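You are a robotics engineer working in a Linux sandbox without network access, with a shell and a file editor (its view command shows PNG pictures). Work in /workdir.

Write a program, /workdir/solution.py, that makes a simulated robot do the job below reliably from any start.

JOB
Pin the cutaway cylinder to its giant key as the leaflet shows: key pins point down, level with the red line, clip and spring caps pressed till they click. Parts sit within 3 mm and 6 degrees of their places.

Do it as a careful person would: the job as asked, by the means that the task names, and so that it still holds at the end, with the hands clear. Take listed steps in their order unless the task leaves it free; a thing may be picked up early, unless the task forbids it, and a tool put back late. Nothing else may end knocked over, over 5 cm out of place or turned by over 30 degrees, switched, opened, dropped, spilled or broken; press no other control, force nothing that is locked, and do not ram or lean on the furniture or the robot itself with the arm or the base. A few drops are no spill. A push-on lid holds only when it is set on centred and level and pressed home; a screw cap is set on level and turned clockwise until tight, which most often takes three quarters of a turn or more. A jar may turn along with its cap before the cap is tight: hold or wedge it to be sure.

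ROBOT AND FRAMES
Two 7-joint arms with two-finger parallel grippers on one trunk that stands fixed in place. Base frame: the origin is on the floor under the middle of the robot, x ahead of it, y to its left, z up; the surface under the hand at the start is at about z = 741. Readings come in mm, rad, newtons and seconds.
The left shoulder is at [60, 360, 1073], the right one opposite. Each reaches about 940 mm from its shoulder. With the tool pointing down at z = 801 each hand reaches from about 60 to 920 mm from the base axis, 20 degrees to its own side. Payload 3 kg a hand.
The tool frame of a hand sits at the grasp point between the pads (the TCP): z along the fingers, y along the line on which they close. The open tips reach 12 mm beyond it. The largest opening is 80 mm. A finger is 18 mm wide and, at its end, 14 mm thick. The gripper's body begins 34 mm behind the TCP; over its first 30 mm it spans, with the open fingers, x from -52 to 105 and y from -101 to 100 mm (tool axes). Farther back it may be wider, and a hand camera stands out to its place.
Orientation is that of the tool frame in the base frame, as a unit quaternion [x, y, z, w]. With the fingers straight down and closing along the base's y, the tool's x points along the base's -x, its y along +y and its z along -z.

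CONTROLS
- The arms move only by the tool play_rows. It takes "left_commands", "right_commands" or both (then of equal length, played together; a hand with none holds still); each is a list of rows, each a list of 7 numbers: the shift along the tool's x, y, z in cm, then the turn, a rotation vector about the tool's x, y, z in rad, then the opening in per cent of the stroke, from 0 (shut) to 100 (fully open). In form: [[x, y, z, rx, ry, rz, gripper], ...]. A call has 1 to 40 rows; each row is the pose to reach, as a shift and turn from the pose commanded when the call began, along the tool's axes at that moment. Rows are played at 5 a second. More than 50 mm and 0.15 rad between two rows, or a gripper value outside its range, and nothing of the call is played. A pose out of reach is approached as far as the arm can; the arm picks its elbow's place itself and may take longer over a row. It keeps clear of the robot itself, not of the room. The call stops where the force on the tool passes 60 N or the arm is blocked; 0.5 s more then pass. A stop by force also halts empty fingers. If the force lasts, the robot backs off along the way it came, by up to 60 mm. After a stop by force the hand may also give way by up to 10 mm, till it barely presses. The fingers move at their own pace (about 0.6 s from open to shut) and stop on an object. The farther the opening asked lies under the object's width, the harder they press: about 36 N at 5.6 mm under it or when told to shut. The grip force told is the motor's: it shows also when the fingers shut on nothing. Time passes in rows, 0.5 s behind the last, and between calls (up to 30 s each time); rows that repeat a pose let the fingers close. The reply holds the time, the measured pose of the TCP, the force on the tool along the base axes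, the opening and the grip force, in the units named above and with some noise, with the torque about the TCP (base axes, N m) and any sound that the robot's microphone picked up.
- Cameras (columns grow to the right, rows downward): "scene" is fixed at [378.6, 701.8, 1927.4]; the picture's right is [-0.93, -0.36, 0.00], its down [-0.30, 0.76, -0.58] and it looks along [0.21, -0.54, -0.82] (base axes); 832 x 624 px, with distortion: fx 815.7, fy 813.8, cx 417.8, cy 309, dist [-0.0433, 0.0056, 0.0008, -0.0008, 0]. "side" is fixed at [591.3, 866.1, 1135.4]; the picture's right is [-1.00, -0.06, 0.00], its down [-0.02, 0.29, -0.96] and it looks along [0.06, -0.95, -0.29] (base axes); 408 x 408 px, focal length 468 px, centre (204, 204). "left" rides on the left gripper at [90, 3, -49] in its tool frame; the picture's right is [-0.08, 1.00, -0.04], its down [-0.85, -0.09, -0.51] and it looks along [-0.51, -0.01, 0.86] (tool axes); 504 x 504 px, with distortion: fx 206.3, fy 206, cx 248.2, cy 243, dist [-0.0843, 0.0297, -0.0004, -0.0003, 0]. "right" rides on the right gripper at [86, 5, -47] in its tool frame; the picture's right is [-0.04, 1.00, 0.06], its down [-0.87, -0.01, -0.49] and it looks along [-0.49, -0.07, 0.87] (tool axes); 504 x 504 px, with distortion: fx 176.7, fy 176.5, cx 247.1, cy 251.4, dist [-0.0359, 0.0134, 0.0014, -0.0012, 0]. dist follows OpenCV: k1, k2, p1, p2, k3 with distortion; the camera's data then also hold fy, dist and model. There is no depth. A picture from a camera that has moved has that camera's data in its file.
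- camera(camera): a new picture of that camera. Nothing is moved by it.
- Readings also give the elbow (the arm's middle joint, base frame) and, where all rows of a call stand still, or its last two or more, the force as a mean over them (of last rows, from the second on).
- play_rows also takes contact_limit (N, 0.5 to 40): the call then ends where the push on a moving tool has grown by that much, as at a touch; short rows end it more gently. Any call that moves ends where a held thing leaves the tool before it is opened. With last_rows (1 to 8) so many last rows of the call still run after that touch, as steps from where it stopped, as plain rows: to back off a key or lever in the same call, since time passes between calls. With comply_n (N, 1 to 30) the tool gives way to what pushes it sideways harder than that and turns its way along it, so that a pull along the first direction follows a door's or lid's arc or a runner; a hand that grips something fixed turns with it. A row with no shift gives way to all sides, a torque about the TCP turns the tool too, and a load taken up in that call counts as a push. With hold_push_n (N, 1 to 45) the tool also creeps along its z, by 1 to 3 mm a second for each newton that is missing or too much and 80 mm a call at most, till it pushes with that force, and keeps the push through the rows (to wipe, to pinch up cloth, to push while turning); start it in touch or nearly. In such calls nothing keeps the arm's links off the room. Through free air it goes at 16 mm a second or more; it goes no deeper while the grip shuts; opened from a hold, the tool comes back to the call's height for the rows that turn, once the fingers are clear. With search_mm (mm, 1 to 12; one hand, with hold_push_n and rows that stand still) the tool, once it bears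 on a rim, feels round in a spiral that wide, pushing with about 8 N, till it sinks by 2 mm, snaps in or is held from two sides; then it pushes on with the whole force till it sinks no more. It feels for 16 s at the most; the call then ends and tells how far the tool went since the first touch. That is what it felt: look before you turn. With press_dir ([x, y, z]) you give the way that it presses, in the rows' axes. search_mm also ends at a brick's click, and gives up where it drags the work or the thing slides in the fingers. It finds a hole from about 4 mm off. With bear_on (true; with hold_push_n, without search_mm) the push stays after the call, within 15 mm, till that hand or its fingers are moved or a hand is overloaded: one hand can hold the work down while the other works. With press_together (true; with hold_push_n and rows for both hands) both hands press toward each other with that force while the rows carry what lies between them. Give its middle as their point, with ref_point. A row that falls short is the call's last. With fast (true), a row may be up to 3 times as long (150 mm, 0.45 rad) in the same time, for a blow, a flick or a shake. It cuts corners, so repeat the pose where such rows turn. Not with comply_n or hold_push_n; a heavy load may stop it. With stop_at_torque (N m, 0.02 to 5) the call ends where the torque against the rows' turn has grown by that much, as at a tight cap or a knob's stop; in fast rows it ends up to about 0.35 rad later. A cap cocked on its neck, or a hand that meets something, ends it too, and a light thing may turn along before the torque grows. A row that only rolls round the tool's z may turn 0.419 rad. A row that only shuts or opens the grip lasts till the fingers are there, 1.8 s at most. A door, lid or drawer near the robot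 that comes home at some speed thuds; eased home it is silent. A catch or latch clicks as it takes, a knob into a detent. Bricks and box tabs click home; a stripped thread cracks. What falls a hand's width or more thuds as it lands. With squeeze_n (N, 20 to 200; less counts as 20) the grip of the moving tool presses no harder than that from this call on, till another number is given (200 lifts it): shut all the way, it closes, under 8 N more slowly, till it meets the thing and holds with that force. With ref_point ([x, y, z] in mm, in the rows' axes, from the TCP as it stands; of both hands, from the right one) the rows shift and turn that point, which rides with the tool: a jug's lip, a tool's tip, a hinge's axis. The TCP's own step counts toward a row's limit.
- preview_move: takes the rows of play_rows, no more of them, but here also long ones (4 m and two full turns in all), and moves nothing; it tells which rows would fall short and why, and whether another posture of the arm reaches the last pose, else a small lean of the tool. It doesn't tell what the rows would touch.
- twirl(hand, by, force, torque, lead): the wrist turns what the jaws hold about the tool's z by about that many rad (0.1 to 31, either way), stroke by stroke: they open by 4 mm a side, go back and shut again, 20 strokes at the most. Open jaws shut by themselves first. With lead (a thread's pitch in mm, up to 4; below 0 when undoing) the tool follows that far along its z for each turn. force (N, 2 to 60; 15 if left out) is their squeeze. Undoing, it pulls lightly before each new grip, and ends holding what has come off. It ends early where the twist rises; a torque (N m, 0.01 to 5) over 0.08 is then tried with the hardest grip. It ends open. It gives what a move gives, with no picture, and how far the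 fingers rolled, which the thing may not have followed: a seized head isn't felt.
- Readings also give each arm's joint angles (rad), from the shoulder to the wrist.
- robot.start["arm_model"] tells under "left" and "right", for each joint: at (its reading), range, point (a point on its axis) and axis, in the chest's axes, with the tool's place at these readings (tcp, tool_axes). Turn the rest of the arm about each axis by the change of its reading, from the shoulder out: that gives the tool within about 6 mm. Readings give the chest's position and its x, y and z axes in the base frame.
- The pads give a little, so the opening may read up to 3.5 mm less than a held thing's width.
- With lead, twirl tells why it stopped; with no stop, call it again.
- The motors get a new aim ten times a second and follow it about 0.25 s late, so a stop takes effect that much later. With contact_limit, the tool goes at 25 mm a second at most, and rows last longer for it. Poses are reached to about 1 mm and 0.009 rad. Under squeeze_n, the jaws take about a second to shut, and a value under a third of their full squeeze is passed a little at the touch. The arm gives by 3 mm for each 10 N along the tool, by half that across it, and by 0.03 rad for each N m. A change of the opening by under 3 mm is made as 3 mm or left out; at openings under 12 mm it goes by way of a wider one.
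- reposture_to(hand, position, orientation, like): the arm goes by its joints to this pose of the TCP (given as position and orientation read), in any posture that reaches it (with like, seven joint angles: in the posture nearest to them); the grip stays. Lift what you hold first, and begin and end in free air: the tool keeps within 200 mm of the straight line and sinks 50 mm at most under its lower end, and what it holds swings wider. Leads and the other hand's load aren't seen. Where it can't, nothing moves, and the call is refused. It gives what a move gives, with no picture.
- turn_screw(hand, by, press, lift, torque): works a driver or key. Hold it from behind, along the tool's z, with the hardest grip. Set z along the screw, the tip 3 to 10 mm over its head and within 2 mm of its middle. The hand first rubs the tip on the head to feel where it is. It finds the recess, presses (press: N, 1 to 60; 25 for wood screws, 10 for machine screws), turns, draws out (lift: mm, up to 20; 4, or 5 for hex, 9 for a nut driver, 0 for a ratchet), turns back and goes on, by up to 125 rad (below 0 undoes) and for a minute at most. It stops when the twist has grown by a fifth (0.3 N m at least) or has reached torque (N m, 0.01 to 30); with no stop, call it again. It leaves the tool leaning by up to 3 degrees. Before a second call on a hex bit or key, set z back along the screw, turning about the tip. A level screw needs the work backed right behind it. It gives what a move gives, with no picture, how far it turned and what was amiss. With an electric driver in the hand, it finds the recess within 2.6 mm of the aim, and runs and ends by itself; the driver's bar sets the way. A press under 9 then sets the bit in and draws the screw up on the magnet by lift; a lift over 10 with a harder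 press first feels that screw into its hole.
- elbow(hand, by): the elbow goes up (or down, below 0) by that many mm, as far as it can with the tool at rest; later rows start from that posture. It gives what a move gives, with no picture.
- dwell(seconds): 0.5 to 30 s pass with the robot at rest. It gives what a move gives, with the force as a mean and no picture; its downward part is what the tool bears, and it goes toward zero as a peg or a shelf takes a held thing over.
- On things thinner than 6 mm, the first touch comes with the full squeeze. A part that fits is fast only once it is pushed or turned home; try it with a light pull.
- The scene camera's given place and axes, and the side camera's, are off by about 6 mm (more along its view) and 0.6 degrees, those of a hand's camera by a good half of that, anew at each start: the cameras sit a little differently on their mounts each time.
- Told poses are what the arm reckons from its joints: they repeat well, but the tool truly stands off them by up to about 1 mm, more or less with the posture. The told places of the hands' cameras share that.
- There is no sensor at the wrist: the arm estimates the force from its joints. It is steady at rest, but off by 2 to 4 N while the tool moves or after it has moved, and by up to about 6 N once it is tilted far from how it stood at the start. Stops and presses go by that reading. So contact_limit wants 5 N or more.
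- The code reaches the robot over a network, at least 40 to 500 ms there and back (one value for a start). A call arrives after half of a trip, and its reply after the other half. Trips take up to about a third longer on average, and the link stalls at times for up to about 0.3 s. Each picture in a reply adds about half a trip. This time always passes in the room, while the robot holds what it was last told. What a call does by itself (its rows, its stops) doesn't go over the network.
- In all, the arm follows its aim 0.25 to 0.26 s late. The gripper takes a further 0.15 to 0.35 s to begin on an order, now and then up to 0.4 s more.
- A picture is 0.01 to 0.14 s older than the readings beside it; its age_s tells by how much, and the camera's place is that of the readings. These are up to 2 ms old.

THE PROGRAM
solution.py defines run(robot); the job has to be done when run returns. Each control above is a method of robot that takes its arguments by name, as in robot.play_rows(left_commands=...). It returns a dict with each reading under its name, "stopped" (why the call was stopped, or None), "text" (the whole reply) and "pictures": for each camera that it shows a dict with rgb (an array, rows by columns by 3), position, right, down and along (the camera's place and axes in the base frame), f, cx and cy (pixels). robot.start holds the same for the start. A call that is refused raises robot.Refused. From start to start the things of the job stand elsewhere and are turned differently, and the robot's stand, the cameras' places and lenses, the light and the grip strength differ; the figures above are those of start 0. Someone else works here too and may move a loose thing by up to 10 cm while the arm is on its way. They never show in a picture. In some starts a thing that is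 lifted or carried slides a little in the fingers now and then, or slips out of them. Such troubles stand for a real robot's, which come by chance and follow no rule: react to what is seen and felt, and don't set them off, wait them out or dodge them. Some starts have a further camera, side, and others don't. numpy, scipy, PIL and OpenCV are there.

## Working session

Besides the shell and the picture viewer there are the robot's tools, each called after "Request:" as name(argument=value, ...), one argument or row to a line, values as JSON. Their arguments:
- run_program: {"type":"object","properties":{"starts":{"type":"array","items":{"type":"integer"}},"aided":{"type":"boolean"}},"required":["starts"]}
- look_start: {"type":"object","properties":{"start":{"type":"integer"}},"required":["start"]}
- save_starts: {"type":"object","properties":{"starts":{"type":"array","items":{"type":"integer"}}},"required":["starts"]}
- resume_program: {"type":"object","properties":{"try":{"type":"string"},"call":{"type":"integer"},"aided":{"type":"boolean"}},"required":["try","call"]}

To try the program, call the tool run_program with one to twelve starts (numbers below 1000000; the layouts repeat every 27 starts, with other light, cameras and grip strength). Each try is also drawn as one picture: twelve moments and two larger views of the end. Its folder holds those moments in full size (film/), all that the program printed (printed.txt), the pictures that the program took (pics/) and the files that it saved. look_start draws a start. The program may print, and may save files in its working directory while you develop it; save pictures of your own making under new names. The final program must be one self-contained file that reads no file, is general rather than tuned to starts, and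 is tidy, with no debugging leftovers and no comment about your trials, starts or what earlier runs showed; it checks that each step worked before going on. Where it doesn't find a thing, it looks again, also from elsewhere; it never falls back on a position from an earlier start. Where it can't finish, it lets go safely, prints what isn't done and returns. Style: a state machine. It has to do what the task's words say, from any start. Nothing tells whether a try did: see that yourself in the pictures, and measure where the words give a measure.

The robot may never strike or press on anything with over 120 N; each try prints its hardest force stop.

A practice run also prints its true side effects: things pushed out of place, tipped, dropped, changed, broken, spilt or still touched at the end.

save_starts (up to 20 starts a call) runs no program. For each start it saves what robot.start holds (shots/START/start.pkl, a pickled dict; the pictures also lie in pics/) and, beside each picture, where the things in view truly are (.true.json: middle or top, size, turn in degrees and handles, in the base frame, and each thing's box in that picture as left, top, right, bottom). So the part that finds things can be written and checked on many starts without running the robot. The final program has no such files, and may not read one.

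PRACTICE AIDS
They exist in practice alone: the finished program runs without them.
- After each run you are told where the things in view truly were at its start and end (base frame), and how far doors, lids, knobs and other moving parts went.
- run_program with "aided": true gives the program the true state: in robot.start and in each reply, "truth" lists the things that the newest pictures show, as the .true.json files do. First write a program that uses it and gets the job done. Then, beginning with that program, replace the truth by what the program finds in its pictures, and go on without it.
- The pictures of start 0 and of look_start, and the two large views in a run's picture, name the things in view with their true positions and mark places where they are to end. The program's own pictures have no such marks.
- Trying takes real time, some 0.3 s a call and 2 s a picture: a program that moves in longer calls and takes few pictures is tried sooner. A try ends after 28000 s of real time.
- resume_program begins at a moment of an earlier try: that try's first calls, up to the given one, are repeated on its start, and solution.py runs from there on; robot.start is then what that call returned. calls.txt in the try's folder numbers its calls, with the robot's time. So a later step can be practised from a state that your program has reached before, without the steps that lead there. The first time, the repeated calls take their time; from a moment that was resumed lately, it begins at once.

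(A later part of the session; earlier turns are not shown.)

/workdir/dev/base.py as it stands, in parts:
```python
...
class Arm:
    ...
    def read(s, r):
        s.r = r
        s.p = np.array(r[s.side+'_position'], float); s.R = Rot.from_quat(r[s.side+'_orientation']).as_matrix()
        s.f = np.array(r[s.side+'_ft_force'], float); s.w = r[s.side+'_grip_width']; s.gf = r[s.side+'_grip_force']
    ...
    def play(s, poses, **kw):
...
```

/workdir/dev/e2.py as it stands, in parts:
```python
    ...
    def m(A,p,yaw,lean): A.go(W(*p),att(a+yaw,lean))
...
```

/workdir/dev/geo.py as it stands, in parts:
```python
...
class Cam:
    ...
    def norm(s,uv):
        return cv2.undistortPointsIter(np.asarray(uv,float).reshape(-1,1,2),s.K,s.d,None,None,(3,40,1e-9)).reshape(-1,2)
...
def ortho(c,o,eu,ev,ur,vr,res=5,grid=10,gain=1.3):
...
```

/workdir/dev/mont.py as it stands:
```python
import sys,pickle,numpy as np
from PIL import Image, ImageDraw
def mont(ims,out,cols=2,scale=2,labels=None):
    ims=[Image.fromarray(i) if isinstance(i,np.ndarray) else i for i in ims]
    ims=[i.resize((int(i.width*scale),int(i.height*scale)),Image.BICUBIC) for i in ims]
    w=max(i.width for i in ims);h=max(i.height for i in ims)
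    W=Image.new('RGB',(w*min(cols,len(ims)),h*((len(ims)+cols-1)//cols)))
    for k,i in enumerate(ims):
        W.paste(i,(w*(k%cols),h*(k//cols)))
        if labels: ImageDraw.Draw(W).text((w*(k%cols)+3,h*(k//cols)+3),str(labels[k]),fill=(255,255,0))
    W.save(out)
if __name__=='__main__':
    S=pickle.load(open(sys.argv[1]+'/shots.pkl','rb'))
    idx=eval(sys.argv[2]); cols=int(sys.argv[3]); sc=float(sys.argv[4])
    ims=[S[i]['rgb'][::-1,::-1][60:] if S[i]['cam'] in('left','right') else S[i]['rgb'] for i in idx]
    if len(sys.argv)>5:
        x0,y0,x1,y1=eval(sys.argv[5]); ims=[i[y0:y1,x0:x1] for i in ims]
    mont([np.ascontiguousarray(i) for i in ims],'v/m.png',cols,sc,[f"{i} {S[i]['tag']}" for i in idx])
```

View /workdir/v/m.png

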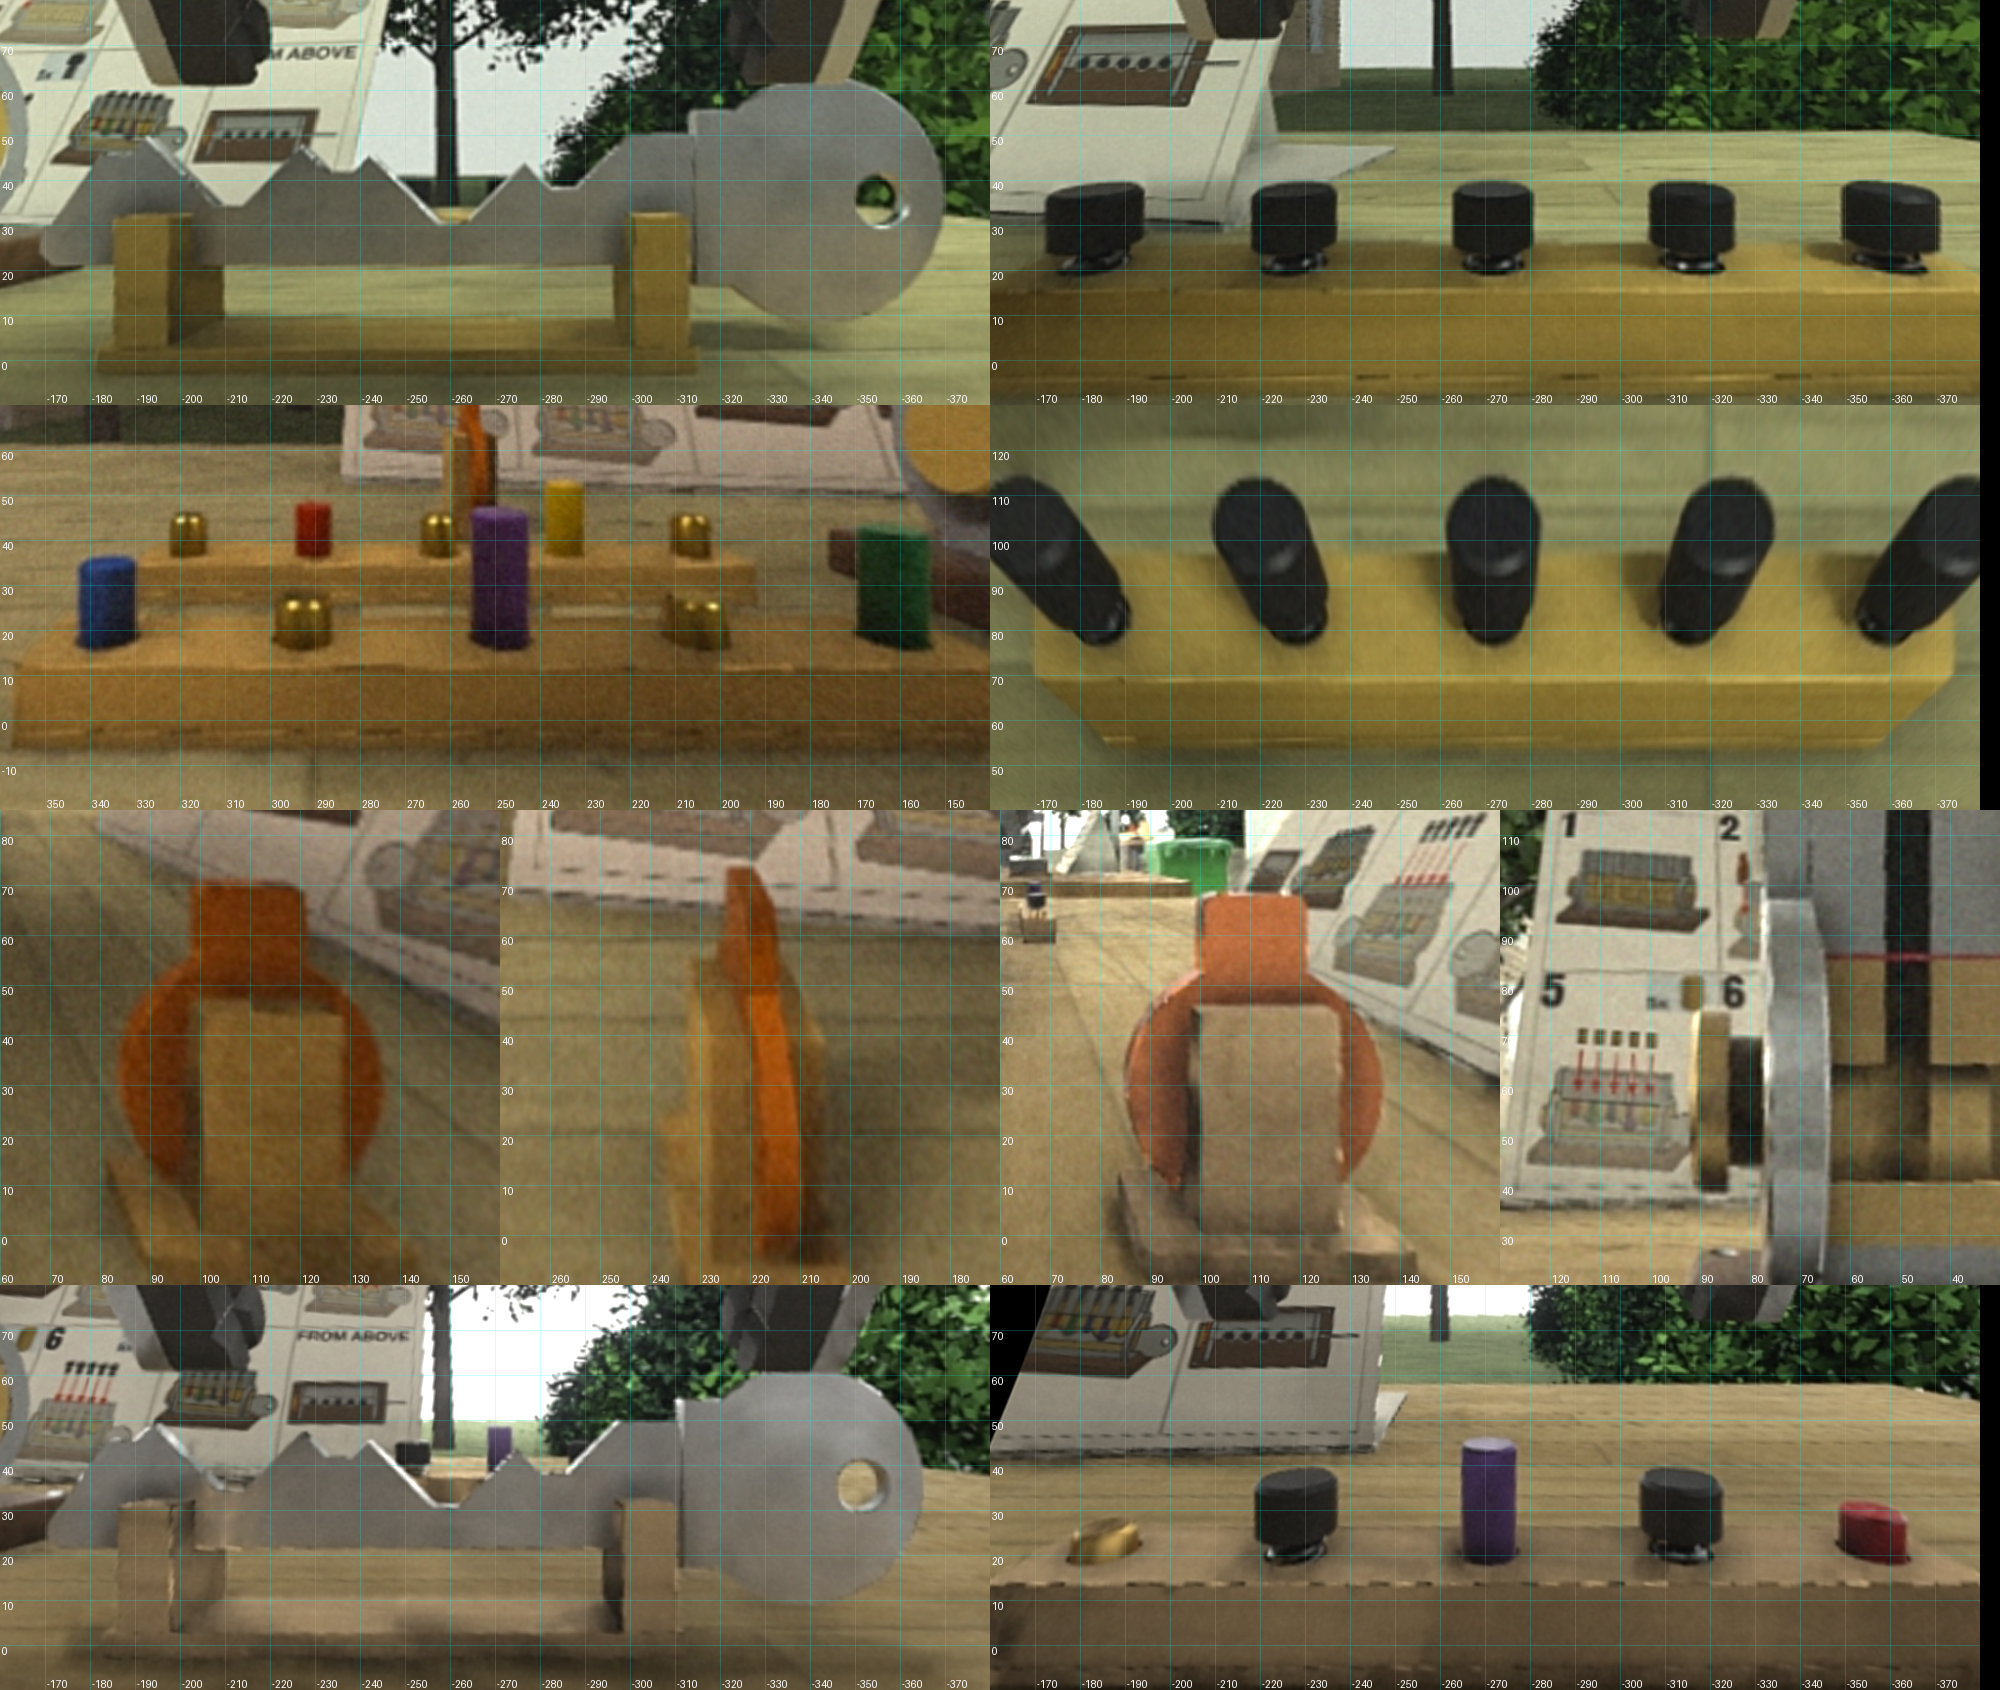

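```bash
cd /workdir && cat > /tmp/a.py <<'E'
import sys; sys.path.insert(0,'dev')
from geo import *
ims=[]
for st,cam,i in((12,'right',23),(12,'left',13),(4,'right',14),(4,'left',13)):
    S=pickle.load(open(f'runs/005_start{st}/shots.pkl','rb'));fx=pickle.load(open(f'/tmp/fx{st}.pkl','rb'))
    d=pickle.load(open(f'shots/{st}/start.pkl','rb'))
    p=dict(d['pictures'][cam]);p['rgb']=(255*(np.mean([q['rgb'] for q in S if q['cam']==cam],0)/255)**0.7).astype(np.uint8)
    c=Cam(p,fx[cam]);R=Rot.from_quat(d[cam+'_orientation']).as_matrix();o=np.array(d[cam+'_position'])
    print((c.C-o)@R)
    ims.append(ortho(c,o+R[:,0]*9,R[:,1],R[:,2],(80,-80),(-45,25),res=6,gain=1))
mont(ims,'v/m.png',2,1)
E
python3 /tmp/a.py
```

```text
[ 95.89  -0.64 -45.62]
[ 89.95   8.66 -44.89]
[ 85.51  -0.53 -47.1 ]
[ 90.39  -2.86 -47.45]
```

View /workdir/v/m.png

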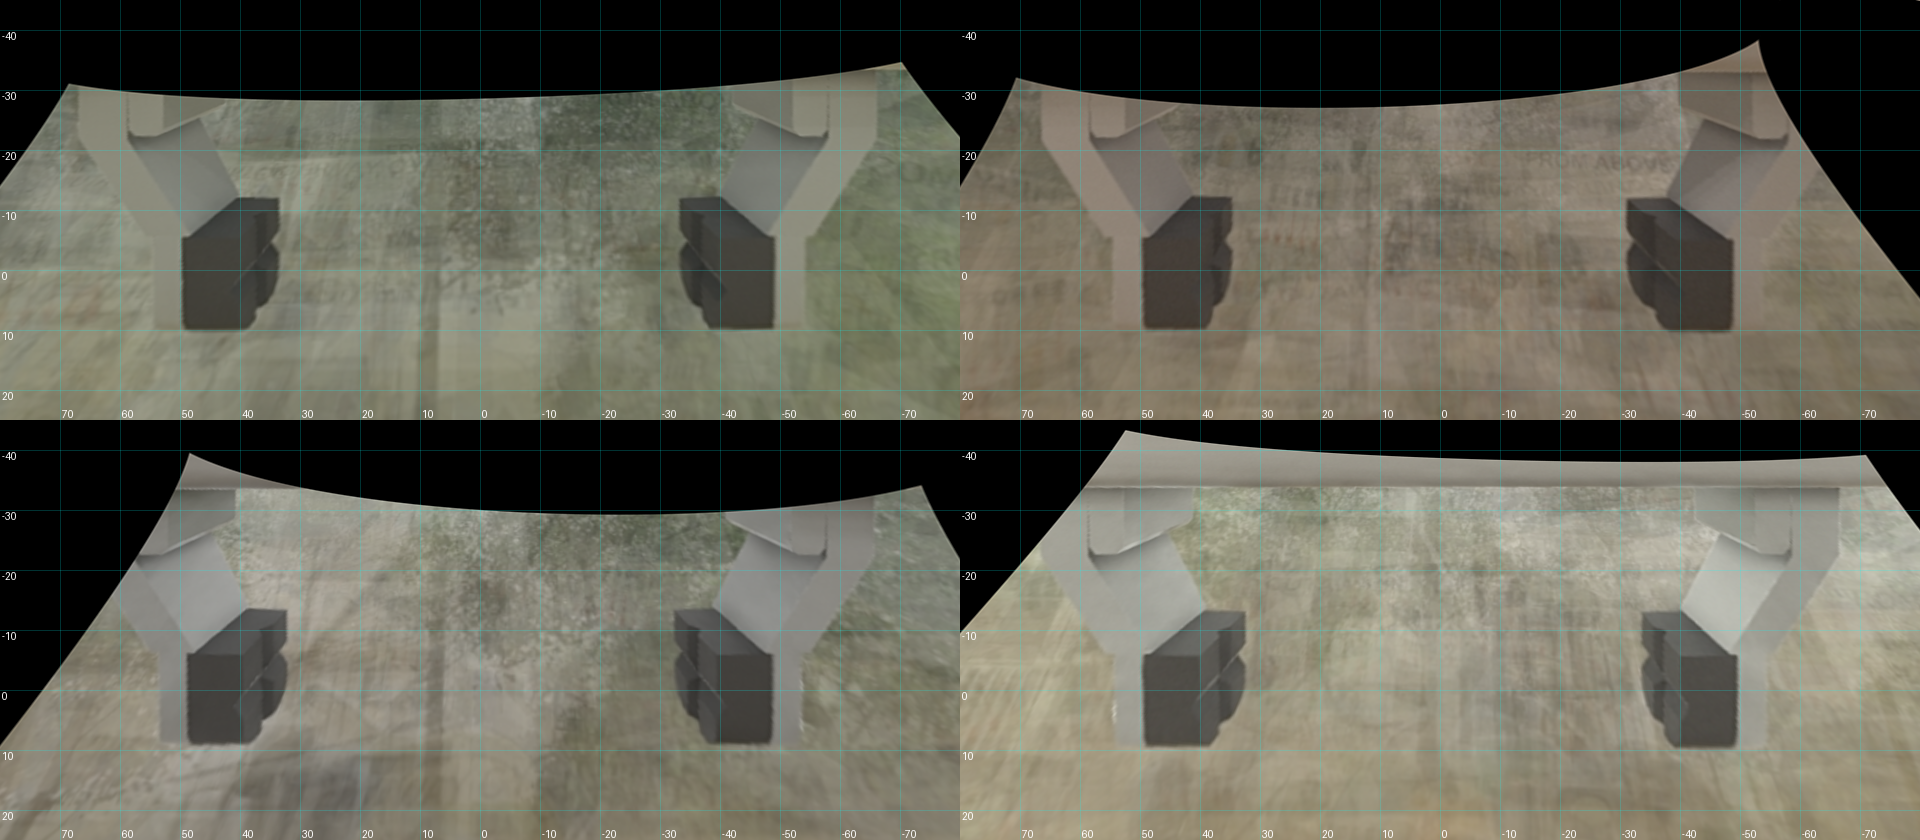

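```bash
mkdir -p /workdir/src && cd /workdir && cat > src/00_head.py <<'E'
"""Pins the cutaway cylinder to its giant key: clip, key, key pins, driver pins, spring caps.

Things are located by fitting their edges in the pictures of the two hand cameras.
Lengths are in mm. The cylinder's frame lies on the table under its middle bore, with x away
from the robot, y from the keyway to the clip, and z up.
"""
import itertools

import cv2
import numpy as np
from scipy.optimize import linear_sum_assignment
from scipy.spatial.transform import Rotation

X, Y, Z = np.eye(3)


def turn(axis, degrees):
    return Rotation.from_rotvec(np.radians(degrees) * np.asarray(axis, float)).as_matrix()


def rotvec(matrix):
    return Rotation.from_matrix(matrix).as_rotvec()


def from_rotvec(vector):
    return Rotation.from_rotvec(vector).as_matrix()


def unit(v):
    return v / np.maximum(np.linalg.norm(v, axis=-1, keepdims=True), 1e-9)


def grid(xs, ys, zs):
    return np.stack(np.meshgrid(xs, ys, zs, indexing="ij"), -1).reshape(-1, 3).astype(float)


def span(half, step):
    n = int(round(half / step))
    return np.arange(-n, n + 1) * float(step)
E
cat > src/10_shapes.py <<'E'


# ---------------------------------------------------------------- shapes
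# The kit's measures for a bore pitch of 25; the true size is fitted as one common scale.

BORES = (50.0, 25.0, 0.0, -25.0, -50.0)
BORE_R, CUT_X, BACK_X = 6.85, -5.25, 11.1
TOP, SHEAR, AXIS, END = 131.4, 86.0, 57.7, 77.8
KEYWAY_Z, GROOVE_Y = 50.1, 81.3
KEY_TIP, KEY_CUT_0, BOW_Y, BOW_R, BLADE = 144.0, 78.3, -28.7, 26.9, 14.55
CLIP_R, CLIP_TOP, CLIP_TAB = 26.1, 38.6, 11.1
PIN_R, CAP_R, CAP_HEAD = 6.35, 9.05, 11.5
LENGTH = {"red": 26.3, "blue": 30.1, "yellow": 33.9, "green": 37.8, "purple": 41.6,
          "driver": 22.8, "cap": 33.7}
KEY_PINS = ("red", "blue", "yellow", "green", "purple")
RACK_PITCH, RACK_FLOOR = 43.75, 4.2


class Shape:
    """Edge points with their directions, round shafts, and the solids that hide edges."""

    def __init__(self, spacing=3.0):
        self.spacing = spacing
        self.points, self.ways = np.zeros((0, 3)), np.zeros((0, 3))
        self.shafts, self.solids = [], []

    def add(self, points, ways):
        self.points = np.vstack([self.points, points])
        self.ways = np.vstack([self.ways, ways])

    def line(self, *corners):
        for a, b in itertools.pairwise(np.array(corners, float)):
            n = int(np.linalg.norm(b - a) / self.spacing)
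            if n:
                self.add(a + np.outer((np.arange(n) + 1) / (n + 1), b - a), np.tile(unit(b - a), (n, 1)))

    def arc(self, centre, u, v, radius, first=0, last=360):
        n = max(2, int(np.radians(last - first) * radius / self.spacing))
        a = np.radians(first + (last - first) * (np.arange(n) + 0.5) / n)[:, None]
        self.add(centre + radius * (np.cos(a) * u + np.sin(a) * v), np.cos(a) * v - np.sin(a) * u)

    def box(self, a, b, round_about=None):
        """A solid box, or the cylinder in it about the axis with the given number."""
        a, b = np.array(a, float), np.array(b, float)
        self.solids.append(((a + b) / 2, abs(b - a) / 2, round_about))

    def edges(self, eye):
        points, ways = [self.points], [self.ways]
        for radius, low, high in self.shafts:
            heights = np.arange(low + 1, high - 0.5, self.spacing)
            off = np.arccos(min(1.0, radius / np.hypot(eye[0], eye[1])))
            for a in np.arctan2(eye[1], eye[0]) + np.array([off, -off]):
                points.append(radius * np.array([np.cos(a), np.sin(a), 0]) + np.outer(heights, Z))
                ways.append(np.tile(Z, (len(heights), 1)))
        return np.vstack(points), np.vstack(ways)

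    def hides(self, eye, points, margin):
        hidden = np.zeros(len(points), bool)
        ray = points - eye + 1e-9
        for centre, half, axis in self.solids:
            half, start = half + margin, eye - centre
            t = np.stack([(-half - start) / ray, (half - start) / ray])
            enter, leave = t.min(0).max(1), t.max(0).min(1)
            if axis is not None:
                across = [i for i in range(3) if i != axis]
                s, r = start[across], ray[:, across]
                a, b = (r * r).sum(1), r @ s
                root = np.sqrt(np.maximum(b * b - a * (s @ s - half[across[0]] ** 2), 0))
                enter, leave = np.maximum(enter, (-b - root) / a), np.minimum(leave, (-b + root) / a)
            hidden |= (enter < leave) & (enter < 1) & (enter > 0)
        return hidden


def housing_shape():
    s = Shape()
    slot, ring, wall = 4.45, 39.3, 69.2
    s.line((CUT_X, END, TOP), (BACK_X, END, TOP), (BACK_X, -END, TOP), (CUT_X, -END, TOP))
    for y in BORES:
        s.arc((0, y, TOP), X, Y, BORE_R, -125, 125)
        for side in (-slot, slot):
            s.line((CUT_X, y + side, 65), (CUT_X, y + side, TOP - 3))
    for y in BORES[1:]:
        for z in (TOP, 64.5):
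            s.line((CUT_X, y + slot, z), (CUT_X, y + 25 - slot, z))
    s.line((CUT_X, -60, 28.2), (CUT_X, 60, 28.2))
    for side in (-1, 1):
        for x in (CUT_X, BACK_X):
            s.line((x, side * END, 98), (x, side * END, TOP))
        s.arc((0, side * END, AXIS), X, Z, ring, 100, 238)
        s.arc((0, side * END, AXIS), X, Z, ring, -58, 72)
        s.arc((0, side * wall, AXIS), X, Z, ring, 100, 238)
        s.box((-ring, side * wall, AXIS - ring), (ring, side * END, AXIS + ring), 1)
        s.line((side * 3.1, -END, KEYWAY_Z - 15.4), (side * 3.1, -END, KEYWAY_Z + 15.4))
        s.line((-3.1, -END, KEYWAY_Z + side * 15.4), (3.1, -END, KEYWAY_Z + side * 15.4))
    s.arc((0, -END, AXIS), X, Z, 28.5)
    for y in (84.8, 89.8):
        s.arc((0, y, AXIS), X, Z, 19.1)
    s.box((-19.1, 84.8, AXIS - 19.1), (19.1, 89.8, AXIS + 19.1), 1)
    s.box((CUT_X, -END, 18), (BACK_X, END, TOP))
    s.box((0, -END, AXIS - 27), (28, END, AXIS + 27))
    s.box((-52, -95, 0), (52, 95, 18))
    return s


def cut_height(kind):
    return SHEAR - LENGTH[kind] - KEYWAY_Z + 0.3


def key_shape(order=None):
    """Origin in the middle of the shoulder, y to the tip; order names the pin of each cut."""
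    s = Shape()
    half, shoulder = 2.5, 19.2
    for x in (-half, half):
        s.line((x, KEY_TIP - 9, 6.0), (x, KEY_TIP, -5.7), (x, KEY_TIP, -12.2))
        s.line((x, KEY_TIP - 3, -BLADE), (x, 0, -BLADE))
        s.line((x, 0, BLADE), (x, 6, BLADE))
        for side in (-1, 1):
            s.line((x, 0, side * BLADE), (x, 0, side * shoulder), (x, -9.5, side * shoulder))
        s.arc((x, BOW_Y, 0), Y, Z, BOW_R, 47, 313)
        s.arc((x, -42.1, 0), Y, Z, 6.0)
    s.box((-half, BOW_Y - BOW_R, -BOW_R), (half, BOW_Y + BOW_R, BOW_R), 0)
    s.box((-half, -10, -shoulder), (half, 0, shoulder))
    s.box((-half, 0, -BLADE), (half, KEY_TIP, -5.5))
    if order:
        y = np.arange(7.5, KEY_CUT_0 + BORES[0] + 3, 2.0)

        def profile(at):
            cuts = [cut_height(k) + np.maximum(abs(at - KEY_CUT_0 - b) - 3.5, 0) for k, b in zip(order, BORES)]
            return np.minimum(np.min(cuts, 0), BLADE)

        before, z, after = profile(y - 0.7), profile(y), profile(y + 0.7)
        straight = abs(before + after - 2 * z) < 0.05
        for x in (-half, half):
            s.add(np.c_[0 * y + x, y, z][straight], unit(np.c_[0 * y, 0 * y + 1.4, after - before])[straight])
    return s


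def cradle_shape():
    """The two posts of the key's cradle, in the key's frame."""
    s = Shape()
    for y in (9, 117):
        s.box((-17, y - 6, -36), (17, y + 6, -2.5))
    return s


def clip_shape():
    """Origin in the middle of the ring, which stands across y with its tab up."""
    s = Shape(2.0)
    half = 2.6
    for y in (-half, half):
        s.line((-CLIP_TAB, y, 24), (-CLIP_TAB, y, CLIP_TOP), (CLIP_TAB, y, CLIP_TOP), (CLIP_TAB, y, 24))
        s.arc((0, y, 0), X, Z, CLIP_R, -40, 62)
        s.arc((0, y, 0), X, Z, CLIP_R, 118, 220)
    s.box((-CLIP_R, -half, -CLIP_R), (CLIP_R, half, CLIP_R), 1)
    s.box((-CLIP_TAB, -half, 0), (CLIP_TAB, half, CLIP_TOP))
    return s


def holder_shape():
    """The two cheeks of the clip's holder, in the clip's frame."""
    s = Shape()
    for side in (-1, 1):
        s.box((-14, side * 4, -31), (14, side * 11, 16))
    return s


def pin_shape(kind):
    """A pin or spring cap, with its origin in the middle of its top."""
    s = Shape(1.5)
    radius, shown = (CAP_R, CAP_HEAD) if kind == "cap" else (PIN_R, LENGTH[kind] - (1 if kind == "driver" else 6))
    s.arc((0, 0, -0.3), X, Y, radius - (0.7 if kind == "driver" else 0.3))
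    s.shafts.append((radius, -shown, -1))
    s.box((-radius + 1, -radius + 1, -shown), (radius - 1, radius - 1, -0.3), 2)
    return s


def rack_shape():
    """Origin in the middle of the rack's top."""
    s = Shape(5.0)
    x, y = 13.6, 101.4
    s.line((-x, -y, 0), (-x, y, 0), (x, y, 0), (x, -y, 0), (-x, -y, 0))
    s.box((-x, -y, -18), (x, y, 0))
    return s


def hand_shape(opening):
    """The gripper in its tool frame; the edges are those of the pads."""
    s = Shape(1.5)
    for side in (-1, 1):
        pad, back, outer = (side * (opening / 2 + d) for d in (1.5, 9.0, 14.3))
        s.line((8.8, pad, 9.4), (8.8, back, 9.4), (8.8, back, -6), (-8.8, back, -6), (-8.8, pad, -6))
        s.box((-9, side * opening / 2, -6), (9, outer, 9.5))
        s.box((-10, back, -15), (10, outer + side * 7, -6))
        s.box((-10.5, back + side * 3, -36), (10.5, outer + side * 12.5, -15))
    s.box((-32, -101, -100), (32, 101, -36))
    return s


class Body:
    """A shape with a pose: in the base frame, or in the tool frame of the hand that holds it."""

    def __init__(self, shape, p, R=None, scale=1.0, hand=None):
        self.shape, self.scale, self.hand = shape, scale, hand
        self.p, self.R = np.array(p, float), np.eye(3) if R is None else R.copy()
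        self.support = 0.0

    def at(self, x=0.0, y=0.0, z=0.0):
        return self.p + self.R @ np.array([x, y, z]) * self.scale

    def pose(self, view):
        if self.hand is None:
            return self.p, self.R
        p, R, _ = view.tools[self.hand]
        return p + R @ self.p, R @ self.R

    @property
    def yaw(self):
        return np.degrees(np.arctan2(-self.R[0, 1], self.R[1, 1]))
E
cat > src/20_vision.py <<'E'


# ---------------------------------------------------------------- vision

def sample(image, uv):
    flat = np.asarray(uv, np.float32).reshape(len(uv), -1, 2)
    return cv2.remap(image, flat, None, cv2.INTER_CUBIC).reshape(uv.shape[:-1] + image.shape[2:])


class View:
    """An undistorted picture with its camera. mount corrects the camera's told place and axes."""

    BORDER = 40

    def __init__(self, picture, mount, tools):
        self.mount, self.tools = mount, tools
        self.told_eye = np.array(picture["position"], float)
        u, _, vt = np.linalg.svd(np.array([picture[k] for k in ("right", "down", "along")], float).T)
        self.told_axes = u @ vt
        self.play = np.zeros(6)
        lens = np.array([[picture["f"], 0, picture["cx"]],
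                         [0, picture.get("fy", picture["f"]), picture["cy"]], [0, 0, 1.0]])
        self.K = lens + self.BORDER * np.outer(X + Y, Z)
        rgb = np.asarray(picture["rgb"], np.float32)
        rows, columns = rgb.shape[:2]
        mx, my = cv2.initUndistortRectifyMap(
            lens, np.array(picture.get("dist", np.zeros(5)), float), None, self.K,
            (columns + 2 * self.BORDER, rows + 2 * self.BORDER), cv2.CV_32FC1)
        self.rgb = cv2.remap(rgb * (100 / max(rgb.mean(), 1)), mx, my, cv2.INTER_CUBIC,
                             borderMode=cv2.BORDER_REPLICATE)
        self.valid = (mx > 4) & (my > 4) & (mx < columns - 5) & (my < rows - 5)
        self.valid[[0, -1]] = self.valid[:, [0, -1]] = False
        self.smooth = cv2.GaussianBlur(self.rgb, (0, 0), 0.7)
        self.hands = [Body(hand_shape(opening), p, R) for p, R, opening in tools.values()]
        self.fields = {}

    @property
    def eye(self):
        return self.told_eye + self.told_axes @ (self.mount + self.play)[:3]

    @property
    def axes(self):
        return self.told_axes @ from_rotvec((self.mount + self.play)[3:])

    def project(self, points):
        q = (points - self.eye) @ self.axes @ self.K.T
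        return q[..., :2] / np.maximum(q[..., 2:], 1.0)

    def ray(self, uv):
        return unit(np.c_[uv, np.ones(len(uv))] @ np.linalg.inv(self.K).T @ self.axes.T)

    def pixel(self, u, v):
        rows, columns = self.valid.shape
        return np.clip(v + 0.5, 0, rows - 1).astype(np.int32), np.clip(u + 0.5, 0, columns - 1).astype(np.int32)

    def sees(self, points, bodies=(), own=None):
        seen = self.valid[self.pixel(*self.project(points).T)]
        for body in [*bodies, *self.hands]:
            p, R = body.pose(self)
            seen &= ~body.shape.hides((self.eye - p) @ R / body.scale, (points - p) @ R / body.scale,
                                      -0.15 if body is own else 1.2)
        return seen

    def edges(self, body):
        p, R = body.pose(self)
        points, ways = body.shape.edges((self.eye - p) @ R / body.scale)
        return p + body.scale * points @ R.T, ways @ R.T

    def colours(self, points):
        return sample(self.smooth, self.project(points))

    def field(self, blur):
        """Edge directions as complex numbers of the doubled angle, of length 1 on a clear edge."""
        if blur not in self.fields:
            image = cv2.GaussianBlur(self.rgb, (0, 0), blur)
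            g = (cv2.Sobel(image, -1, 1, 0) + 1j * cv2.Sobel(image, -1, 0, 1)) / 8
            self.fields[blur] = (g * g).sum(2) / ((abs(g) ** 2).sum(2) + (5 / blur) ** 2) * self.valid
        return self.fields[blur]

    def match(self, points, ways, shifts, blur):
        """For each shift of the edge points, the sum of their agreement with the picture."""
        to_picture = (self.axes @ self.K.T).astype(np.float32)
        base, d = (points - self.eye).astype(np.float32) @ to_picture, ways.astype(np.float32) @ to_picture
        scores = []
        for i in range(0, len(shifts), 2000):
            q = base + (shifts[i:i + 2000].astype(np.float32) @ to_picture)[:, None]
            depth = np.maximum(q[..., 2], 1)
            u, v = q[..., 0] / depth, q[..., 1] / depth
            a, b = d[:, 0] - u * d[:, 2], d[:, 1] - v * d[:, 2]
            f = self.field(blur)[self.pixel(u, v)]
            scores.append(((f.real * (b * b - a * a) - 2 * f.imag * a * b) / (a * a + b * b + 1e-6)).sum(1))
        return np.concatenate(scores)

    def nearest_edges(self, uv, normal, reach):
        """How far along each normal the likeliest edge lies, and how clear it is (0 to 1)."""
        steps = span(reach + 1.5, 0.5)
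        along = np.c_[-normal[:, 1], normal[:, 0]]
        where = (uv[:, None, None] + steps[:, None, None] * normal[:, None, None]
                 + span(1.2, 1.2)[:, None] * along[:, None, None])
        profile = sample(self.smooth, where).mean(2)
        change = profile[:, 2:] - profile[:, :-2]
        slope = np.linalg.norm(change - 0.4 * change.mean(2, keepdims=True), axis=2)
        a, b, c = slope[:, :-2], slope[:, 1:-1], slope[:, 2:]
        clear = b * b / (b * b + 16) * ((b >= a) & (b > c))
        k = (clear * b ** 0.3 * np.exp(-(steps[2:-2] / reach) ** 2)).argmax(1)
        i = np.arange(len(uv)), k
        return steps[2:-2][k] + 0.25 * (c[i] - a[i]) / np.maximum(2 * b[i] - a[i] - c[i], 1e-3), clear[i]


def search(views, body, shifts, turns=(np.eye(3),), others=(), blur=1.2, most=200):
    """Moves the body to the best of the shifts and turns (in its own axes); gives the match, at most 1."""
    p0, R0 = body.p, body.R
    best = (-1.0, p0, R0)
    for T in turns:
        body.R = R0 @ T
        total, count = np.zeros(len(shifts)), 0
        for view in views:
            p, R = body.pose(view)
            points, ways = view.edges(body)
            if abs(shifts).max() > 40:
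                seen = ~body.shape.hides((view.eye - p) @ R / body.scale, (points - p) @ R / body.scale, -0.15)
            else:
                seen = view.sees(points, [body, *others], body)
            keep = np.flatnonzero(seen)[::seen.sum() // most + 1]
            total += view.match(points[keep], ways[keep], shifts @ (R @ T.T).T, blur)
            count += len(keep)
        k = total.argmax()
        if total[k] / max(count, 10) > best[0]:
            best = (total[k] / max(count, 10), p0 + R0 @ shifts[k], body.R)
    score, body.p, body.R = best
    return score


def fit(views, loose, others=(), reaches=(4, 3, 2, 1.5, 1.5), calibrate=False, only=None):
    """Fits bodies to the edges in the views and notes in each the share of its edges found.

    loose maps each body to how far it may be off: three shifts and three turns (degrees) in its
    own axes, then its scale if that is open too. only may name the bodies to use in a view.
    With calibrate, the cameras' mounts are fitted as well.
    """
    sigma, slots = [], {}

    def allow(thing, values):
        if id(thing) not in slots:
            slots[id(thing)] = slice(len(sigma), len(sigma) + len(values))
            sigma.extend([*values[:3], *np.radians(values[3:6]), *values[6:]])

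    for body, values in loose.items():
        allow(body, (*values, 0)[:7])
    for view in views:
        allow(view, [0.15] * 3 + [0.03] * 3)
        allow(view.mount, [4.0 * calibrate] * 3 + [0.5 * calibrate] * 3)
        view.play[:] = 0
    sigma = np.array(sigma)
    moved = np.zeros(len(sigma))
    for reach in reaches:
        rows, gaps, weights = [], [], []
        found = {body: [] for body in loose}
        for view in views:
            for body in (only or {}).get(view, loose):
                points, ways = view.edges(body)
                seen = view.sees(points, [*(only or {}).get(view, loose), *others], body)
                if seen.sum() < 3:
                    continue
                points, ways = points[seen], ways[seen]
                uv = view.project(points)
                along = unit(view.project(points + 0.1 * ways) - uv)
                normal = np.c_[along[:, 1], -along[:, 0]]
                gap, clear = view.nearest_edges(uv, normal, reach)
                g = np.stack([((view.project(points + 0.01 * e) - uv) * normal).sum(1) * 100 for e in (X, Y, Z)], 1)
                p, R = body.pose(view)
                J = np.zeros((len(points), len(sigma)))
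                J[:, slots[id(body)]] = np.c_[g @ R, np.cross(points - p, g) @ R, ((points - p) * g).sum(1)]
                camera = -np.c_[g @ view.axes, np.cross(points - view.eye, g) @ view.axes]
                J[:, slots[id(view)]] = J[:, slots[id(view.mount)]] = camera
                rows.append(J * sigma)
                gaps.append(gap)
                weights.append(clear)
                found[body].extend((abs(gap) < 0.9) & (clear > 0.35))
        for body, hits in found.items():
            body.support = sum(hits) / max(len(hits), 12)
        if not rows:
            return
        J, gap, clear = np.vstack(rows), np.concatenate(gaps), np.concatenate(weights)
        step = np.zeros(len(sigma))
        for width in (reach, reach / 2, reach / 3, reach / 3):
            w = 2 * clear / (1 + ((gap - J @ step) / width) ** 2) ** 1.5
            step = np.linalg.solve((J.T * w) @ J + np.eye(len(sigma)), J.T @ (w * gap) - moved)
        moved += step
        step = step * sigma
        for body in loose:
            d = step[slots[id(body)]]
            body.p, body.R, body.scale = body.p + body.R @ d[:3], body.R @ from_rotvec(d[3:6]), body.scale * (1 + d[6])
        for view in views:
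            view.play += step[slots[id(view)]]
        for mount in {id(view.mount): view.mount for view in views}.values():
            mount += step[slots[id(mount)]]
E
cat > dev/lib.py <<'E'
import sys,glob,pickle,json,time
sys.path.insert(0,'/workdir/dev')
for f in sorted(glob.glob('/workdir/src/*.py')): exec(compile(open(f).read(),f,'exec'))
from mont import mont
from PIL import Image, ImageDraw
np.set_printoptions(precision=2,suppress=True,linewidth=200)
def tool_of(p,start):
    cam=p['cam'];q=start['pictures'][cam]
    M=lambda p:np.array([p['right'],p['down'],p['along']]).T
    T=M(p)@M(q).T; u,_,vt=np.linalg.svd(T);T=u@vt
    return {cam:(p['position']+T@(np.array(start[cam+'_position'])-q['position']),T@Rotation.from_quat(start[cam+'_orientation']).as_matrix(),80.)}
def overlay(view,bodies,others=(),z=3,pad=15,size=None):
    pts=[]
    for b in bodies:
        P,W=view.edges(b); P=P[view.sees(P,[*bodies,*others],b)]; pts.append(view.project(P))
    pts=np.vstack(pts)
    if not len(pts): return Image.new('RGB',(50,50))
    lo=np.maximum(pts.min(0).astype(int)-pad,0);hi=pts.max(0).astype(int)+pad
    im=np.clip(view.rgb[lo[1]:hi[1],lo[0]:hi[0]]*1.3,0,255).astype(np.uint8)
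    if size: z=min(size[0]/im.shape[1],size[1]/im.shape[0])
    im=Image.fromarray(cv2.resize(im,None,fx=z,fy=z,interpolation=cv2.INTER_CUBIC));d=ImageDraw.Draw(im)
    for u,v in (pts-lo+.5)*z-.5: d.rectangle([round(u-.5),round(v-.5),round(u+.5),round(v+.5)],fill=(0,255,255))
    return im.rotate(180) if view.rgb.shape[0]==584 else im
def ortho(view,o,eu,ev,ur,vr,res=5,grid=10,gain=1.3):
    import geo
    class C: rgb=view.rgb; proj=staticmethod(view.project)
    return geo.ortho(C,o,eu,ev,ur,vr,res,grid,gain)
def truth(s):
    seen={}
    for f in glob.glob(f'/workdir/shots/{s%27}/pics/*.true.json'):
        for t in json.load(open(f))['things']: seen[(t['name'],tuple(t['centre']))]=t
    return list(seen.values())
E
cat > /tmp/a.py <<'E'
exec(open('dev/lib.py').read())
ims=[]
for st in (12,4):
    S=pickle.load(open(f'runs/005_start{st}/shots.pkl','rb'));d=pickle.load(open(f'shots/{st}/start.pkl','rb'))
    fx=pickle.load(open(f'/tmp/fx{st}.pkl','rb'))
    for cam,idx in(('left',[0,2,3,4,5,7,8]),('right',[23,22,24,25,19,20,21])):
        m=np.zeros(6)
        V=[View(S[i],m,tool_of(S[i],d)) for i in idx]
        H=Body(housing_shape(),[750,0,741])
        t=time.time()
        sc=search(V[:1],H,grid(span(90,3),span(150,3),span(12,12)),[turn(Z,a) for a in span(12,4)],most=80)
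        print(st,cam,sc,H.p,H.yaw,time.time()-t,S[0]['kit'])
        sc=search(V,H,grid(span(14,2),span(8,2),span(14,2)),[turn(Z,a) for a in span(3,1.5)],most=120,blur=2.0)
        print(sc,H.p,H.yaw,time.time()-t)
        p=dict(S[idx[0]]);p['rgb']=np.mean([S[i]['rgb'] for i in idx],0)
        FV=View(p,m,{}); F=V[0].hands[0]; F=Body(F.shape,F.p,F.R)
        p0=F.p.copy(); sc=search([FV],F,grid(span(9,1),span(9,1),span(9,1)),blur=1.2); m[:3]=(p0-F.p)@FV.axes;F.p=p0
        print(sc,m)
        sc=search(V,H,grid(span(8,2),span(8,2),span(8,2)),[turn(Z,a) for a in span(1.5,1.5)],most=120,blur=2.0);print(sc)
        only={v:[H] for v in V};only[FV]=[F]
        fit(V+[FV],{H:(10,10,10,0,0,3,.04),F:(0,)*6},calibrate=True,only=only,reaches=(6,4,3,2,1.5,1.5))
        print('  with fingers',H.p,H.yaw,H.scale,H.support,F.support,m[:3],np.degrees(m[3:]),time.time()-t)
        fit(V+[FV],{H:(10,10,10,0,0,3,.04),F:(5,5,5,1,1,1)},calibrate=True,only=only,reaches=(2,1.5,1.5))
        print('  free fingers',H.p,H.yaw,H.scale,H.support,m[:3],np.degrees(m[3:]),'F',(F.p-p0)@F.R,np.degrees(rotvec(V[0].hands[0].R.T@F.R)))
        print('  sift',fx[cam][:3],np.degrees(fx[cam][3:]), 'play',abs(np.array([v.play[:3] for v in V])).max(1))
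        if st==12: ims+=[overlay(V[i],[H],size=(650,480)) for i in (0,3,-2)]
mont(ims,'v/m.png',3,1)
E
python3 /tmp/a.py
```

```text
12 left 0.6818672180175781 [762. -69. 741.] -4.0 0.3061940670013428 (array([764.96, -67.79, 738.  ]), np.float64(-5.441754369253858))
0.666025880491051 [762. -69. 741.] -5.500000000000001 0.754157543182373
0.9242940630231585 [1.97 0.69 2.77 0.   0.   0.  ]
0.7287174971429656
  with fingers [765.62 -65.89 739.41] -5.283879683187001 1.0033398305726404 0.8534184623570098 0.8571428571428571 [2.97 0.36 2.79] [-0.2   0.08  0.14] 1.1281318664550781
  free fingers [765.95 -64.85 739.73] -5.486853377085943 0.9961643002385064 0.8626461211477152 [4.27 0.54 4.65] [-0.19 -0.08  0.27] F [-1.52  1.5   1.65] [-0.02 -0.02  0.15]
  sift [2.85 0.07 3.9 ] [-0.16  0.05  0.29] play [0.14 0.17 0.36 0.09 0.07 0.27 0.15]
12 right 0.6150208550530512 [768. -66. 741.] -4.0 0.2891066074371338 (array([764.96, -67.79, 738.  ]), np.float64(-5.441754369253858))
0.671705009179421 [766.   -65.86 741.  ] -7.0 0.7179050445556641
0.9426932561965216 [-1.01 -3.4  -2.1   0.    0.    0.  ]
0.6888101152751757
  with fingers [765.18 -66.64 738.55] -5.509014625592286 1.005539004577657 0.8628242074927954 1.0 [-2.62 -5.25 -1.54] [-0.86  0.52  0.03] 1.061708927154541
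  free fingers [765.39 -67.08 738.18] -5.414976575609087 0.9990997732920723 0.8683908045977011 [-3.13 -5.62  0.31] [-0.89  0.59 -0.03] F [-0.44 -0.63  1.82] [-0.08 -0.33 -0.15]
  sift [-1.8  -4.88 -0.66] [-0.74  0.41  0.02] play [0.24 0.2  0.29 0.25 0.19 0.19 0.36]
4 left 0.56616455469376 [747.  60. 741.] 4.0 0.2549300193786621 (array([750.06,  57.96, 740.  ]), np.float64(4.0250390687033875))
0.6433753420196892 [749.    60.14 739.  ] 4.0 0.666517972946167
0.9376111711774554 [-0.86  0.54  2.82  0.    0.    0.  ]
0.6401181258554534
  with fingers [749.85  59.42 741.34] 4.092313224592746 0.9750311402095115 0.839835728952772 0.9761904761904762 [-1.11  0.27  3.3 ] [-0.44  0.13 -0.21] 0.9729011058807373
  free fingers [750.    59.89 741.49] 3.9437418183276214 0.9718190102941598 0.8385020479812756 [-0.37  0.24  4.  ] [-0.45  0.04 -0.12] F [-0.57  0.86  0.61] [ 0.01 -0.46  0.26]
  sift [-1.17  0.69  3.72] [-0.22  0.06 -0.2 ] play [0.1  0.22 0.29 0.07 0.14 0.32 0.19]
4 right 0.5459131368001302 [753.  66. 729.] 8.0 0.2880692481994629 (array([750.06,  57.96, 740.  ]), np.float64(4.0250390687033875))
0.5515542140026376 [749.6   61.48 737.  ] 5.0 0.7108144760131836
0.7965433029901414 [-0.99  0.1   0.06  0.    0.    0.  ]
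0.6779916097247412
  with fingers [749.9   58.54 740.19] 3.9358587051083944 0.9805469587843777 0.8226815338591242 0.9761904761904762 [-3.23 -0.63 -0.29] [-0.34  0.64  0.18] 1.073328971862793
  free fingers [750.59  57.9  740.22] 3.9975516717293615 0.9754660246239721 0.8361765502301651 [-4.1  -0.67  0.94] [-0.37  0.69  0.16] F [-0.57 -1.19  1.02] [-0.08 -0.44 -0.02]
  sift [-2.01  0.39  1.09] [-0.15  0.34  0.2 ] play [0.07 0.09 0.29 0.22 0.08 0.13 0.22]
```

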